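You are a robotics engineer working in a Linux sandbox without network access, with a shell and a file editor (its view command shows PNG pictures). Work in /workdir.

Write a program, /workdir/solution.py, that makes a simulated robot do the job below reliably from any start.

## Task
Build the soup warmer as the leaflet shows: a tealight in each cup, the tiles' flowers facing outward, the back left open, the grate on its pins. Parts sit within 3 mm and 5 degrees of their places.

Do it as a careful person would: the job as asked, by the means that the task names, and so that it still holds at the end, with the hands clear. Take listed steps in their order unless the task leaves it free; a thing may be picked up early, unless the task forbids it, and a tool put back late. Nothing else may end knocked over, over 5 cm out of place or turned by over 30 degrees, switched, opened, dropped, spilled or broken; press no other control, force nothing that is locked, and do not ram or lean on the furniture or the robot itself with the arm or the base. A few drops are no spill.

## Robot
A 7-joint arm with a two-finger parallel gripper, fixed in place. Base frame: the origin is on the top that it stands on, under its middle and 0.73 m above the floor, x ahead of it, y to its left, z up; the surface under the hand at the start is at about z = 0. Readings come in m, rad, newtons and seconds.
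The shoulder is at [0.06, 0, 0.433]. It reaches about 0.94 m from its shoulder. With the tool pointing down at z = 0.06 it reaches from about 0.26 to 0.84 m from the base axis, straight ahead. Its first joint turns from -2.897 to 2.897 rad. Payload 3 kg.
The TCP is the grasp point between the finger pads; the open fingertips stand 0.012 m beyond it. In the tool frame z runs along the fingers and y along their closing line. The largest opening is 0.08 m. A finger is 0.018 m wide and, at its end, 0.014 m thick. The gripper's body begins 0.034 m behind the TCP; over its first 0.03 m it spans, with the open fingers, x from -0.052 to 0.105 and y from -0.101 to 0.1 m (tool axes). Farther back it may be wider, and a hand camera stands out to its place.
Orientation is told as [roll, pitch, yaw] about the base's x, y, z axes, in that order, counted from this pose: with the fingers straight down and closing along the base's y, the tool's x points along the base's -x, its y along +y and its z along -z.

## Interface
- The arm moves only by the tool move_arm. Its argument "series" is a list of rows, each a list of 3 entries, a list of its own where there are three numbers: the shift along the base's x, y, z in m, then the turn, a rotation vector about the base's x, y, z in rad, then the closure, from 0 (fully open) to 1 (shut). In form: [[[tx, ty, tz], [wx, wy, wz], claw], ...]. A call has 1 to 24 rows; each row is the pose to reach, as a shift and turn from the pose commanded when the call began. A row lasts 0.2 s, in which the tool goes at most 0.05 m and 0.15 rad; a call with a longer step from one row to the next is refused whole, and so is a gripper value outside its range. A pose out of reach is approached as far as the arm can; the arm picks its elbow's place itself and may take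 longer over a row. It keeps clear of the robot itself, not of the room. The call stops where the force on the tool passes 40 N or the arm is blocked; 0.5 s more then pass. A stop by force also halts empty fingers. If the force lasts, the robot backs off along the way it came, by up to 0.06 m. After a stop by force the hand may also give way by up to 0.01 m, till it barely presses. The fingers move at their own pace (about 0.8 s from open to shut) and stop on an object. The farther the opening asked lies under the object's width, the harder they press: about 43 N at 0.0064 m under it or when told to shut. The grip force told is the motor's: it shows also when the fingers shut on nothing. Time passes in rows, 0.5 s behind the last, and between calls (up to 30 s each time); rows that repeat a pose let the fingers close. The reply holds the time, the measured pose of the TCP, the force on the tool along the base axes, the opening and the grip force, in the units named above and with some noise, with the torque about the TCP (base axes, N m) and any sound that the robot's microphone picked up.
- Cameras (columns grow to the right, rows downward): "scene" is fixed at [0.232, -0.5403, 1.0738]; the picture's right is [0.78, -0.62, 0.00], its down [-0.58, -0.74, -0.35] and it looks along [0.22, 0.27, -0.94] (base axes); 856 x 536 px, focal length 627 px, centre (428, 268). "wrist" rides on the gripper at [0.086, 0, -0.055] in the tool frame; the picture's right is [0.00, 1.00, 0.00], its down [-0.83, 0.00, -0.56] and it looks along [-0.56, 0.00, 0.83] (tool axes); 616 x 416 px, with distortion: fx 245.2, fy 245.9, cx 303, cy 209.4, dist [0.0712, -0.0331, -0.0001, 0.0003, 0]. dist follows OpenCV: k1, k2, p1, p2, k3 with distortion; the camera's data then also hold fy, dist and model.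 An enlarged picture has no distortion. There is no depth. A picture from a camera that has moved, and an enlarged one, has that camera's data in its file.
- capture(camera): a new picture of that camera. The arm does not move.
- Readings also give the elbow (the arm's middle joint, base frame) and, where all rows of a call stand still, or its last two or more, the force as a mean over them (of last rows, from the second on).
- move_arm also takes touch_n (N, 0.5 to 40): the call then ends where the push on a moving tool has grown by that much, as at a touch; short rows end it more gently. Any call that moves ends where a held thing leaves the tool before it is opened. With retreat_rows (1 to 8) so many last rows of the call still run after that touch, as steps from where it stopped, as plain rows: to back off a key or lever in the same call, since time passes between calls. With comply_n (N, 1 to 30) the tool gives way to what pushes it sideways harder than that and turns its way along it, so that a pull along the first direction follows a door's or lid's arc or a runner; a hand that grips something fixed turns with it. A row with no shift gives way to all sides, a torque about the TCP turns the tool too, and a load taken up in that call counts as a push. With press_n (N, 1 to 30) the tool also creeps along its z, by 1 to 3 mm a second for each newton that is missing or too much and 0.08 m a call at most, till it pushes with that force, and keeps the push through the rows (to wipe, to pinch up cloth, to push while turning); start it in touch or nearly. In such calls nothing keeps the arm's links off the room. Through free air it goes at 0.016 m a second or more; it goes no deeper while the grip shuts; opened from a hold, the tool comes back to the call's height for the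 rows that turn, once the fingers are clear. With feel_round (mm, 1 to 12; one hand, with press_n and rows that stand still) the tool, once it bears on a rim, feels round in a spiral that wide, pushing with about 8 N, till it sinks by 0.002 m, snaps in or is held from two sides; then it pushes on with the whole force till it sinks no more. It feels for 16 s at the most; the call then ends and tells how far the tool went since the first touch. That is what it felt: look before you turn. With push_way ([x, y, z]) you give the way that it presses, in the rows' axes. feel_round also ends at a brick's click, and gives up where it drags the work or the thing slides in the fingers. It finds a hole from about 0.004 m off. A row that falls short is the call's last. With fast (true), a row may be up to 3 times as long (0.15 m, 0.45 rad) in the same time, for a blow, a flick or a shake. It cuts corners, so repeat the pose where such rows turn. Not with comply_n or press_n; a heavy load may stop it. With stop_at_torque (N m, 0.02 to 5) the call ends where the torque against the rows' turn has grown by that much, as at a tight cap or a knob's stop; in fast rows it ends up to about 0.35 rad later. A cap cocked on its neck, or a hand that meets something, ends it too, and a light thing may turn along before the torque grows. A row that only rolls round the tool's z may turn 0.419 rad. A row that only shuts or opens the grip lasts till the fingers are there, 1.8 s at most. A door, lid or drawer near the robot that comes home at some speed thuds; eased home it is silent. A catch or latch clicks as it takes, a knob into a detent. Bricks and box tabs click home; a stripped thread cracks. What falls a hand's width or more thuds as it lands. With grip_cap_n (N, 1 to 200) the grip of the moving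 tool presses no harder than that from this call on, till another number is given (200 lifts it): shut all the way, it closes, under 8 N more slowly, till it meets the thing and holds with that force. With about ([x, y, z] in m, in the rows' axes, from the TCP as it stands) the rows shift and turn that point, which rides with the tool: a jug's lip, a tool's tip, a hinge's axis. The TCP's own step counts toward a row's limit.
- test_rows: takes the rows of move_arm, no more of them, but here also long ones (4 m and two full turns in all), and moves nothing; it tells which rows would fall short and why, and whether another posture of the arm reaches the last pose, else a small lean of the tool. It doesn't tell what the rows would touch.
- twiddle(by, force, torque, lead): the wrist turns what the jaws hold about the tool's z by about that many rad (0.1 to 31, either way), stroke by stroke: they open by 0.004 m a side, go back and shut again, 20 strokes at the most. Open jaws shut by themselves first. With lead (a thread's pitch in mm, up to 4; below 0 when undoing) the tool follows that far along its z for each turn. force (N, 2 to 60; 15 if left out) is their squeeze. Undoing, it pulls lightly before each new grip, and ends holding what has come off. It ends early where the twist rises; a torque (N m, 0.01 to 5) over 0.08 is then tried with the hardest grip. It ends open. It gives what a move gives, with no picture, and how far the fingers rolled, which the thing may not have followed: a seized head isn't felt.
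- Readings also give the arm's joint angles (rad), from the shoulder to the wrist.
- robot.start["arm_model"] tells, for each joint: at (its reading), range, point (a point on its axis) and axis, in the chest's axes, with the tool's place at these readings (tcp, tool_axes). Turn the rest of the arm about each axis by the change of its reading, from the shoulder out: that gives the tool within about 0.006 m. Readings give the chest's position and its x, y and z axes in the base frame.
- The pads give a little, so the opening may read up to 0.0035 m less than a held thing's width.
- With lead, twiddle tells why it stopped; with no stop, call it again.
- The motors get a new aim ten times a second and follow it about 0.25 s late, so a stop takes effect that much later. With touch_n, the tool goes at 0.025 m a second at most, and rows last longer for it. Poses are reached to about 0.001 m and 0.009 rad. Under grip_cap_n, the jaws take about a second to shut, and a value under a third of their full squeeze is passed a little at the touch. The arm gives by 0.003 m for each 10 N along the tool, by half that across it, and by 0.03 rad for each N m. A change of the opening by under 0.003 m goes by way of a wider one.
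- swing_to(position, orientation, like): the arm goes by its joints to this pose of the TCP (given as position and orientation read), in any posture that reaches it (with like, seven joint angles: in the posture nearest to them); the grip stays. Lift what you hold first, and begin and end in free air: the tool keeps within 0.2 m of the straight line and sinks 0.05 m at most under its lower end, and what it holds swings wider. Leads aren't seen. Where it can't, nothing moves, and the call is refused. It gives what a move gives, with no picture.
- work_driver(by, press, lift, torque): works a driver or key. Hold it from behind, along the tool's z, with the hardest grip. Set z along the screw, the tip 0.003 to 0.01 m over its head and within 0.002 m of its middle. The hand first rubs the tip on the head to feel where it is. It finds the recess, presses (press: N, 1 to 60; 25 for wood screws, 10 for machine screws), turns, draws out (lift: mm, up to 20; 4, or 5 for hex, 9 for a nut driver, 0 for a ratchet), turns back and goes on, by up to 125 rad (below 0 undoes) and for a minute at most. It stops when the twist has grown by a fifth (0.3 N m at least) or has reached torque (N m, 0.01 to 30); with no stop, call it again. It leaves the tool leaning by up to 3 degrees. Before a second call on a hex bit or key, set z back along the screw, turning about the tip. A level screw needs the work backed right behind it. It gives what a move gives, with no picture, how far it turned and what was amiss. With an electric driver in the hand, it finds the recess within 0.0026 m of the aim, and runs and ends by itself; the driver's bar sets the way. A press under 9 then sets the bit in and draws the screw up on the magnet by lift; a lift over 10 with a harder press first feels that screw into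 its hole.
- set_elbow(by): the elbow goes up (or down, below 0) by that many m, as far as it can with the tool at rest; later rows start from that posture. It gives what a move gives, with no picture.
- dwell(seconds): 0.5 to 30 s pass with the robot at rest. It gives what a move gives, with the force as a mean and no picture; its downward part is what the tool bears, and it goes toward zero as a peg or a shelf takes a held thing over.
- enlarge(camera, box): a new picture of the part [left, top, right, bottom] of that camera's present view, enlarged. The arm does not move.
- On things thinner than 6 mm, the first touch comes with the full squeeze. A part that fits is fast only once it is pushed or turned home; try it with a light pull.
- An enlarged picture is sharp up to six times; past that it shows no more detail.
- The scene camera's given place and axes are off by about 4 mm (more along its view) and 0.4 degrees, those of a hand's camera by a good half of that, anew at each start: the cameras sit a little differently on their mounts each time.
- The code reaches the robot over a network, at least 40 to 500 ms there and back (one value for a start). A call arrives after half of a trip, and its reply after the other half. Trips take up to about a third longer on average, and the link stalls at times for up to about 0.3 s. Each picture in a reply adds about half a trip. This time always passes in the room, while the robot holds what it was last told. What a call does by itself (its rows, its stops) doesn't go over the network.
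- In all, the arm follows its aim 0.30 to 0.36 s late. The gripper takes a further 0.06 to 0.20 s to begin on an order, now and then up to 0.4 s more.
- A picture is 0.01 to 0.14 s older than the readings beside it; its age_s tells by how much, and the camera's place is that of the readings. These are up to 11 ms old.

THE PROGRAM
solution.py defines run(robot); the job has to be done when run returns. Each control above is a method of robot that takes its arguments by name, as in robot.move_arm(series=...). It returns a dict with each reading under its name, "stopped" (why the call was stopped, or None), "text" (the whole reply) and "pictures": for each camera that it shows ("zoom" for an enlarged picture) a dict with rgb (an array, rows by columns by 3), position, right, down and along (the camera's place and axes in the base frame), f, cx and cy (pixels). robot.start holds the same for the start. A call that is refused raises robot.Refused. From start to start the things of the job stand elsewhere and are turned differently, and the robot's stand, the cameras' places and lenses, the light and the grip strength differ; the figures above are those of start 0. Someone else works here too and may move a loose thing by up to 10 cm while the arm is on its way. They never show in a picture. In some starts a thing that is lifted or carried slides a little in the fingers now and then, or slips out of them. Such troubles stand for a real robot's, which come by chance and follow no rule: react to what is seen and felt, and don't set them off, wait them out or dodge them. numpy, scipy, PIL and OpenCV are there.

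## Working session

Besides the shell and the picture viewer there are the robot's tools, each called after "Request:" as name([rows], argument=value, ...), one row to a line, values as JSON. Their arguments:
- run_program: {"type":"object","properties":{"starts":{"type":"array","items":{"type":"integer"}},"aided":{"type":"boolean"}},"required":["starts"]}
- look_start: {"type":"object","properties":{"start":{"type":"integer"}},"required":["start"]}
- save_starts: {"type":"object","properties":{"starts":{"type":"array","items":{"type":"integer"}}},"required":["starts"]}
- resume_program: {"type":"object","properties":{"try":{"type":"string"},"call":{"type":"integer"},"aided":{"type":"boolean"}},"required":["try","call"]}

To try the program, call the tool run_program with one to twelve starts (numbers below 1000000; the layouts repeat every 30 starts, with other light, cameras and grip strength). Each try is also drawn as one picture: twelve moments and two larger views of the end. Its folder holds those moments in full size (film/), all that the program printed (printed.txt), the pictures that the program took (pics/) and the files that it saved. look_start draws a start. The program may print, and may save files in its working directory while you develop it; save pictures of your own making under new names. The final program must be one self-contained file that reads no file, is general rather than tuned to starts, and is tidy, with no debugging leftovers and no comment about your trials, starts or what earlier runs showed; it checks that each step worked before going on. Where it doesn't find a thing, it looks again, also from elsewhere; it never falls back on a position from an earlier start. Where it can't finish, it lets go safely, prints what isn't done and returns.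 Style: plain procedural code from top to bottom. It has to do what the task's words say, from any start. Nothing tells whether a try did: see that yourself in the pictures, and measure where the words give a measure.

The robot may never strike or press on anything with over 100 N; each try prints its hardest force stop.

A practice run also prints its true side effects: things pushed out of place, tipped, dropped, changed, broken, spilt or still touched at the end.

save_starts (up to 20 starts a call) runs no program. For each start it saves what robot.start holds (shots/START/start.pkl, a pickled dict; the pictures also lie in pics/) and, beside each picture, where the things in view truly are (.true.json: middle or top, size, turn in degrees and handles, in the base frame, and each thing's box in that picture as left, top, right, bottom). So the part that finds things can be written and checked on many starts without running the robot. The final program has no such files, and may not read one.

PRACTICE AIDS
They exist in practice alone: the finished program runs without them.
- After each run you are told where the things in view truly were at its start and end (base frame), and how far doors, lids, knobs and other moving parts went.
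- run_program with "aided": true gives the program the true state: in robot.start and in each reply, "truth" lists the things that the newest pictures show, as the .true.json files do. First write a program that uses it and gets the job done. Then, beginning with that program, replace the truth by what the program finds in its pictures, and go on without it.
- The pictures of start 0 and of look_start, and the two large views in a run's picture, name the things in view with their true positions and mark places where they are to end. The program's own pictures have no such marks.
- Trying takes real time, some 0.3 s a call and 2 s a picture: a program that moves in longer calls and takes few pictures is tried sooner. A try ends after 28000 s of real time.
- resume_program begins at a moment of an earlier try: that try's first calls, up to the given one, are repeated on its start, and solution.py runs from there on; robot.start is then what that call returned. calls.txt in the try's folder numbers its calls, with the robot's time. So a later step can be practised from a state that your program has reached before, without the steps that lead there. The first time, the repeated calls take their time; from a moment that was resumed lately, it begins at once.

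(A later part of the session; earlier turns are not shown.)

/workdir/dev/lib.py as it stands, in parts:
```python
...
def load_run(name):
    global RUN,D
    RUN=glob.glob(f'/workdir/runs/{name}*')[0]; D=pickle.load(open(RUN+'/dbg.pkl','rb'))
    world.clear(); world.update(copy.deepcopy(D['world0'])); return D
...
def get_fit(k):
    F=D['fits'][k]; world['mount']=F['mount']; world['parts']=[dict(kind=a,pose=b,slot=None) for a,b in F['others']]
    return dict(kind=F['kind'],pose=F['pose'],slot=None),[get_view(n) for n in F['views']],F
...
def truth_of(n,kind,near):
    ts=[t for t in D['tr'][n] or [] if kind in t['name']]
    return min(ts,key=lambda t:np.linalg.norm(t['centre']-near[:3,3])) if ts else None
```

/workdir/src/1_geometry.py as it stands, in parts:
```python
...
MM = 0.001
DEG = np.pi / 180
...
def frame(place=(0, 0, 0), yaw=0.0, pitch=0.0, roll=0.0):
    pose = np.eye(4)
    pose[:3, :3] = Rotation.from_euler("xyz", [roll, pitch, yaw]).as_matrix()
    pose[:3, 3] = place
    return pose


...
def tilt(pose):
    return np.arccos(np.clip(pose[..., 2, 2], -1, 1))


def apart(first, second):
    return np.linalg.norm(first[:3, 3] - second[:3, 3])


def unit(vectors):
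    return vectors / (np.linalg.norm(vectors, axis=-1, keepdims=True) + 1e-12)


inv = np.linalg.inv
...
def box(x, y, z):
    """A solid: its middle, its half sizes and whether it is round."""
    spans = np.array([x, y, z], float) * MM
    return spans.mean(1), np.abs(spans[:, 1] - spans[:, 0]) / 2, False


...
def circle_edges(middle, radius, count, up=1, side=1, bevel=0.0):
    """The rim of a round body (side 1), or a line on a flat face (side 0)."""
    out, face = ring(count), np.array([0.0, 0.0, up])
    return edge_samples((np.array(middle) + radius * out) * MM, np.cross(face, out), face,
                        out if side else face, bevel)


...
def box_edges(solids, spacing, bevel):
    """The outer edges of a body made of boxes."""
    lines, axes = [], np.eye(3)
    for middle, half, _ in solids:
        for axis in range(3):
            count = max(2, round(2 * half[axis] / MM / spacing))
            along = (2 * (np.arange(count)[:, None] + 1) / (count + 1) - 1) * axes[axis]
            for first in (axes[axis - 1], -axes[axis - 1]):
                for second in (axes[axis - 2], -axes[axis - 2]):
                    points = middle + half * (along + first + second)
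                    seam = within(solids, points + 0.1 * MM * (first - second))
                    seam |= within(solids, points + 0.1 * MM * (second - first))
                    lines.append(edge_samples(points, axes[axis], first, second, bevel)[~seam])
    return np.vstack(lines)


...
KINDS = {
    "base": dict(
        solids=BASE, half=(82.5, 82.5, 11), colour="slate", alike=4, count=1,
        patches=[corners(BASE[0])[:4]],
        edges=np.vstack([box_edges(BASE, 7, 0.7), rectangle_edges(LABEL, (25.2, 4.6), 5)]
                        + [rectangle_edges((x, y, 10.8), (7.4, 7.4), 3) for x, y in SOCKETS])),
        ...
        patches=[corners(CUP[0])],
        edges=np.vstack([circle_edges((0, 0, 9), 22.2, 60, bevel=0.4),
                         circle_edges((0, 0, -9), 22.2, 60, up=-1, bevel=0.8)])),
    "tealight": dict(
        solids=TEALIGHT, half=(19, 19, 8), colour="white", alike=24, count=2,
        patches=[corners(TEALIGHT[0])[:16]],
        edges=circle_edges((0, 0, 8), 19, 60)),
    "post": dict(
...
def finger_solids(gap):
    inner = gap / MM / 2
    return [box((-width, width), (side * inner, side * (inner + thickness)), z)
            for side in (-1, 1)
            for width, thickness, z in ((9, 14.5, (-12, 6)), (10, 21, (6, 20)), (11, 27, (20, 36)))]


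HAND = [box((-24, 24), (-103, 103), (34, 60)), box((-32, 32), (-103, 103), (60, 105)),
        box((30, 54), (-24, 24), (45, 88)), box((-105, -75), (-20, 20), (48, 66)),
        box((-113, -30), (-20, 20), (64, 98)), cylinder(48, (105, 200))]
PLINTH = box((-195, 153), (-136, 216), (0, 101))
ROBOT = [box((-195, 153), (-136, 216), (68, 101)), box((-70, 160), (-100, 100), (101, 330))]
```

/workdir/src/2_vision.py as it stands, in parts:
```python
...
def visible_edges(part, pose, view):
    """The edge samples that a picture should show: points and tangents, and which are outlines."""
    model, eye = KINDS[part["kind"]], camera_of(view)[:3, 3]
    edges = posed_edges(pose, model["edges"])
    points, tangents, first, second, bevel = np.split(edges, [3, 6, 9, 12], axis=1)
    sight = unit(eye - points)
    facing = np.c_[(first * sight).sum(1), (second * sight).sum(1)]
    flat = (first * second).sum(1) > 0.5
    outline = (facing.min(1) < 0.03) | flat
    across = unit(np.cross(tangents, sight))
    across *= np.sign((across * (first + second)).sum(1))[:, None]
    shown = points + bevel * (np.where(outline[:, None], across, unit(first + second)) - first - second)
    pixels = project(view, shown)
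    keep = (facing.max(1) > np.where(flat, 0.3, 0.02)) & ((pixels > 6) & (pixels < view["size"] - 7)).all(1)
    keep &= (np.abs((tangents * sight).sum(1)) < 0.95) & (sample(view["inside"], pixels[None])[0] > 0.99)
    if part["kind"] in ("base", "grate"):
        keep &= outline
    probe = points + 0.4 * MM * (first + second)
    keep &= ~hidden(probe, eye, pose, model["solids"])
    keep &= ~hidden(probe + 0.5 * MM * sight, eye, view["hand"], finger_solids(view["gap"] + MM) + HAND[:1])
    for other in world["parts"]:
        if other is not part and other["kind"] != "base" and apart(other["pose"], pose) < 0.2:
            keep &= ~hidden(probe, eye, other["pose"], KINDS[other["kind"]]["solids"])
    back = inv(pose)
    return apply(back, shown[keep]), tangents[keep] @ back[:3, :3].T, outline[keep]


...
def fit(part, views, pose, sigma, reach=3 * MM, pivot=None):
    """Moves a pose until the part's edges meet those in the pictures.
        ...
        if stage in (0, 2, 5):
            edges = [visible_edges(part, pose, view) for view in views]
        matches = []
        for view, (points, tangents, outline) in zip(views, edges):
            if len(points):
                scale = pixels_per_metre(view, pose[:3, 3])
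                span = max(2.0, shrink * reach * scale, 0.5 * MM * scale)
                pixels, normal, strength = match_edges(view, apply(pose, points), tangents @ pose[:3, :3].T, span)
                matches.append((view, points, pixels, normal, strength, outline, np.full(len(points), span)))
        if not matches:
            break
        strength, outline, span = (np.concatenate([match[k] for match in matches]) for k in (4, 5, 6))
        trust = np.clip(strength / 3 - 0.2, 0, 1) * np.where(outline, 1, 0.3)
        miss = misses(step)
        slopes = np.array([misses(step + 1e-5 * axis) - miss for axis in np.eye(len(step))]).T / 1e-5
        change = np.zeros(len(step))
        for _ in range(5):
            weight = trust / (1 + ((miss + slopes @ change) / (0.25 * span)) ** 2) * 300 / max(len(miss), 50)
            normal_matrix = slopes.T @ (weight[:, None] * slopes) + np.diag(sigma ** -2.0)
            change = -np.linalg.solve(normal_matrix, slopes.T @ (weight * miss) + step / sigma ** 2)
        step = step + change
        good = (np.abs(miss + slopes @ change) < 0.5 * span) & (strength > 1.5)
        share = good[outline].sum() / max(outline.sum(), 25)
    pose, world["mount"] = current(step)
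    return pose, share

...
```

View /workdir/v/a.png

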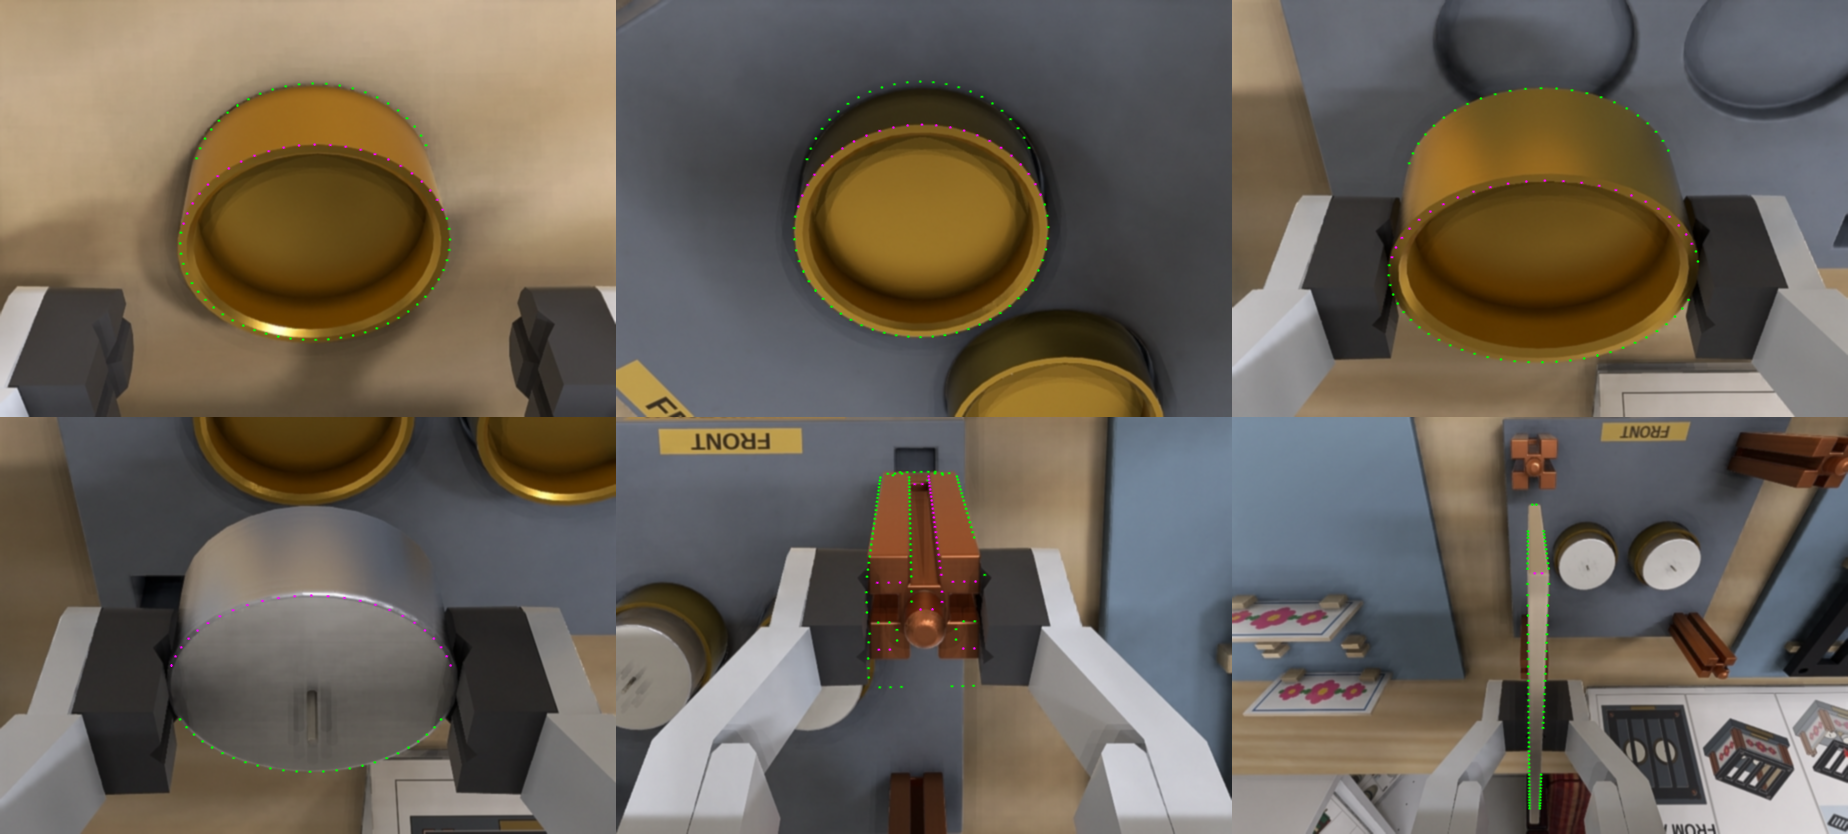

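```bash
cd /workdir && cp -r src /tmp/src_v1 && python3 - <<'E'
import re
def sub(path, old, new, count=1):
    s=open(path).read()
    assert old in s, (path, old[:60])
    open(path,'w').write(s.replace(old,new,count))
g='src/1_geometry.py'
sub(g,"count = max(2, round(2 * half[axis] / MM / spacing))","count = max(3, round(2 * half[axis] / MM / spacing))")
sub(g,"""circle_edges((0, 0, 9), 22.2, 60, bevel=0.4),
""","""circle_edges((0, 0, 9), 22.2, 60, bevel=0.4),
                         circle_edges((0, 0, 9), 20.7, 30, side=0),
""")
sub(g,"edges=circle_edges((0, 0, 8), 19, 60)),","""edges=np.vstack([circle_edges((0, 0, 8), 19, 60, bevel=0.3),
                         circle_edges((0, 0, -8), 19, 40, up=-1, bevel=0.8)])),""")
sub(g,"PLINTH = box(","PALM = box((-19, 19), (-103, 103), (34, 60))\nPLINTH = box(")
v='src/2_vision.py'
sub(v,"finger_solids(view[\"gap\"] + MM) + HAND[:1])","finger_solids(view[\"gap\"] + MM) + [PALM])")
sub(v,"if other is not part and other[\"kind\"] != \"base\" and apart(other[\"pose\"], pose) < 0.2:","if other is not part and apart(other[\"pose\"], pose) < 0.2:")
sub(v,"""                matches.append((view, points, pixels, normal, strength, outline, np.full(len(points), span)))
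""","""                worth = 40 / max(len(points), 50) / (0.7 ** 2 + (0.2 * MM * scale) ** 2)
                trust = worth * np.clip(strength / 3 - 0.2, 0, 1) * np.where(outline, 1, 0.3)
                matches.append((view, points, pixels, normal, strength, outline, trust,
                                np.full(len(points), span)))
""")
sub(v,"""        strength, outline, span = (np.concatenate([match[k] for match in matches]) for k in (4, 5, 6))
        trust = np.clip(strength / 3 - 0.2, 0, 1) * np.where(outline, 1, 0.3)
""","""        strength, outline, trust, span = map(np.concatenate, list(zip(*matches))[4:])
""")
sub(v,"(0.25 * span)) ** 2) * 300 / max(len(miss), 50)","(0.25 * span)) ** 2)")
E
cat > dev/t3.py <<'E'
exec(open('/workdir/dev/lib.py').read())
load_run('009')
def hold_fit(part,view,hold):
    best=(None,-1); down=view['hand'][2,:3]*[-1,0,-1]
    for slide,turn in [(0,0)]+[(s,t) for t in (0,-8,8) for s in (4,8,12,16,-4,-9)]:
        start=view['hand']@frame(unit(down)*slide*MM,pitch=turn*DEG)@hold
        pose,share=fit(part,[view],start,[1.5*MM,0.3*MM,1.5*MM,0.4*DEG,2*DEG,0.4*DEG],2.5*MM,view['hand'])
        if share>best[1]: best=(pose,share,slide,turn)
        if best[1]>0.8: break
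    return best
for k in (60,62,98,116,118,133,135,145,157,170,224,226,236,248,251,260,292,301,360,397,418,430,442,466,470,502,512):
    part,views,F=get_fit(k); v=views[0]; t0=time.time()
    pose,share,s,tt=hold_fit(part,v,inv(v['hand'])@F['pose'])
    t=truth_of(F['views'][-1],F['kind'],pose); d=inv(v['hand'])@pose@inv(F['pose'])@v['hand']
    print(k,F['kind'][:4],'%.2f'%share,s,tt,'d',(inv(v['hand'])@pose-inv(v['hand'])@F['pose'])[:3,3]*1000,Rotation.from_matrix(d[:3,:3]).as_rotvec()/DEG,'E',(pose[:3,3]-t['centre'])*1000,'tilt %.1f/%d'%(tilt(pose)/DEG,t['tilt']),'%.1fs'%(time.time()-t0))
E
python3 dev/t3.py
```

```text
60 cup 0.85 0 0 d [0.2 0.2 0.7] [-0.1 -0.4 -0. ] E [ 1.8  1.  -0.2] tilt 0.4/1 0.0s
62 cup 0.82 0 0 d [-0.  -0.  -0.3] [-0.1 -1.5  0. ] E [ 1.5  1.2 -0. ] tilt 1.6/1 0.0s
98 cup 0.79 0 0 d [ 0.7  0.3 -0.4] [ 0.  -1.7  0. ] E [-0.2 -0.7 -0.5] tilt 1.7/2 0.7s
116 teal 1.00 0 0 d [ 0.5  0.3 -0. ] [0.2 0.2 0. ] E [ 0.7  0.1 -0.1] tilt 0.5/1 0.0s
118 teal 1.00 0 0 d [-1.8  0.1  1.2] [0.1 0.6 0. ] E [0.4 0.1 0.3] tilt 0.7/0 0.0s
133 teal 0.95 0 0 d [-0.1  0.2 -0.5] [0.1 0.6 0. ] E [0.2 0.9 0.2] tilt 0.7/0 0.0s
135 teal 1.00 0 0 d [-0.2 -0.1  0.1] [ 0.  -0.9 -0. ] E [0.4 0.7 0.5] tilt 0.6/1 0.0s
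145 post 0.94 0 0 d [0.2 0.3 0.1] [ 0.2  0.2 -0.1] E [ 0.4  1.2 -0.7] tilt 0.8/1 0.0s
157 post 0.91 0 0 d [ 0.1  0.2 -0. ] [-0.1  0.2 -0. ] E [-0.1  1.5 -0.6] tilt 0.5/0 0.0s
170 post 0.90 0 0 d [0.1 0.2 0. ] [-0.2  0.2 -0.1] E [ 0.4 -0.  -0.6] tilt 0.5/0 0.0s
224 post 0.92 12 0 d [ 6.4  0.1 -9.6] [-0.   0.2  0. ] E [ 0.8  1.1 -0.7] tilt 0.6/0 0.2s
226 post 0.76 8 -8 d [ 3.2 -0.2 -5. ] [-0.1 -4.7  0.1] E [ 0.5  0.5 -1.7] tilt 4.3/5 1.0s
236 post 0.74 8 -8 d [ 3.8  0.  -5.6] [-0.1 -5.   0.1] E [ 0.8  0.6 -1.5] tilt 5.0/5 0.9s
248 post 0.89 0 0 d [0.8 0.4 0.5] [ 0.2  0.2 -0.1] E [ 0.7 -0.4 -0.4] tilt 0.4/0 0.1s
251 post 0.80 -9 0 d [-4.7 -0.1  8.1] [-0.1  2.8  0. ] E [ 0.6 -0.6 -3.3] tilt 2.2/5 1.0s
260 post 0.62 -4 -8 d [ 0.5 -0.1  6.5] [-0.1 -5.4  0. ] E [  1.2  -1.  -12.3] tilt 5.2/1 0.9s
292 post 0.80 -4 0 d [-0.2  0.3  3.3] [ 0.2 -2.  -0.1] E [ 1.2  0.7 -3.6] tilt 1.4/1 0.3s
301 post 0.69 -4 0 d [-1.1  0.   3.6] [0.  2.4 0. ] E [ 0.8  0.6 -2.6] tilt 2.4/6 1.0s
360 post 0.88 0 0 d [ 1.   0.3 -0.3] [ 0.1 -0.2 -0.2] E [-0.3  0.5 -0.5] tilt 0.4/0 0.0s
397 post 0.85 0 0 d [ 0.7  0.2 -1.9] [-0.   3.6 -0.1] E [ 0.   0.4 -0.6] tilt 3.5/3 0.0s
418 post 0.89 0 0 d [ 1.6 -0.  -0.6] [ 0.  -0.8 -0. ] E [ 0.1  0.8 -0.7] tilt 1.0/1 0.0s
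430 post 0.92 0 0 d [0.5 0.2 0.4] [-0.1  0.  -0.1] E [0.7 0.1 0.1] tilt 0.5/0 0.0s
442 tile 1.00 0 0 d [-0.1  0.2  0.8] [-0.  -0.4 -0.1] E [-0.2 -0.3  0.8] tilt 0.5/0 0.0s
466 tile 1.00 0 0 d [-0.1  0.3  0.8] [ 0.1  0.1 -0.1] E [0.2 0.8 0.9] tilt 0.2/0 0.0s
470 tile 0.99 0 0 d [ 0.  -0.   0.1] [-0.  -0.1  0. ] E [ 1.1 -0.1  1.6] tilt 0.2/0 0.0s
502 tile 0.93 0 0 d [0.1 0.2 0.6] [-0.  -0.  -0.2] E [-0.1  0.   0.6] tilt 0.5/0 0.0s
512 grat 0.87 0 0 d [ 0.   0.3 -0.1] [ 0.  -0.1 -0.1] E [ 0.3  0.8 -0.4] tilt 0.1/0 0.1s
```

```bash
cd /workdir && cat > dev/t4.py <<'E'
exec(open('/workdir/dev/lib.py').read())
load_run('009')
top=circle_edges((0, 0, 9), 22.2, 60, bevel=0.4); bot=circle_edges((0, 0, -9), 22.2, 60, up=-1, bevel=0.8); inner=circle_edges((0, 0, 9), 20.7, 30, side=0)
ve=visible_edges
def only(part,pose,view):
    a,b,o=ve(part,pose,view); return a[o],b[o],o[o]
for name,edges,f in (('plain',np.vstack([top,bot]),ve),('inner',np.vstack([top,bot,inner]),ve),('outline',np.vstack([top,bot]),only)):
  KINDS['cup']['edges']=edges; visible_edges=f; print(name)
  for ks in ((60,62),(98,100,102)):
    h0=None
    for k in ks:
        part,views,F=get_fit(k); v=views[0]
        if h0 is None: h0=inv(v['hand'])@F['pose']
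        pose,share=fit(part,[v],v['hand']@h0,[1.5*MM,0.3*MM,1.5*MM,0.4*DEG,2*DEG,0.4*DEG],2.5*MM,v['hand'])
        h=inv(v['hand'])@pose; print('  ',k,'%.2f'%share,(h-h0)[:3,3]*1000,Rotation.from_matrix((h@inv(h0))[:3,:3]).as_rotvec()/DEG)
  for k in (58,83,96,63,103):
    part,views,F=get_fit(k); pose,share=fit(part,views,F['pose'],[4*MM,4*MM,2*MM,4*DEG,4*DEG,1e-4],4*MM); t=truth_of(F['views'][-1],'cup',pose)
    print('  rest',k,'%.2f'%share,(pose[:3,3]-t['centre'])*1000,'%.1f/%d'%(tilt(pose)/DEG,t['tilt']))
E
python3 dev/t4.py
```

```text
plain
   60 0.96 [0.1 0.2 1. ] [-0.1  0.4 -0. ]
   62 0.96 [0.  0.2 1. ] [-0.1  0.4 -0. ]
   98 1.00 [ 0.9  0.3 -0.2] [ 0.1 -0.3  0. ]
   100 1.00 [ 0.9  0.3 -0.2] [ 0.1 -0.4  0. ]
   102 1.00 [ 0.8  0.3 -0.1] [ 0.1 -0.2  0. ]
  rest 58 0.67 [ 0.9  0.4 -1.3] 1.3/0
  rest 83 0.72 [-0.4  0.1 -0. ] 3.2/0
  rest 96 0.81 [-0.5 -0.1 -0.1] 1.5/0
  rest 63 0.94 [ 1.1  1.3 -1. ] 3.2/0
  rest 103 1.00 [ 0.4 -0.3 -0.3] 0.2/0
inner
   60 0.85 [0.2 0.2 0.7] [-0.1 -0.4 -0. ]
   62 0.84 [0.2 0.2 0.8] [-0.1 -0.6 -0. ]
   98 0.79 [ 0.7  0.3 -0.4] [ 0.  -1.7  0. ]
   100 0.82 [ 0.7  0.3 -0.4] [ 0.  -1.7  0. ]
   102 0.78 [ 0.6  0.3 -0.3] [ 0.  -1.7  0. ]
  rest 58 0.67 [ 0.8  0.1 -0.6] 0.2/0
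  rest 83 0.69 [-0.3  0.2 -0.2] 0.4/0
  rest 96 0.76 [-0.5 -0.1 -0.4] 0.2/0
  rest 63 0.94 [ 0.5  0.6 -0.4] 0.8/0
  rest 103 0.81 [0.1 0.6 0.4] 2.9/0
outline
   60 0.98 [0.  0.2 1. ] [-0.3  0.4 -0. ]
   62 0.98 [0.  0.2 1. ] [-0.3  0.4 -0. ]
   98 1.00 [ 1.   0.3 -0.3] [ 0.  -0.6  0. ]
   100 1.00 [ 1.   0.3 -0.3] [ 0.  -0.6  0. ]
   102 1.00 [ 1.   0.3 -0.2] [ 0.  -0.6  0. ]
  rest 58 0.79 [ 0.9  0.3 -1. ] 3.0/0
  rest 83 0.78 [-0.4  0.1 -0.2] 0.7/0
  rest 96 0.81 [-0.5 -0.1 -0.2] 1.0/0
  rest 63 1.00 [ 0.5  0.6 -0.5] 0.2/0
  rest 103 1.00 [ 0.4 -0.5 -0.4] 0.2/0
```

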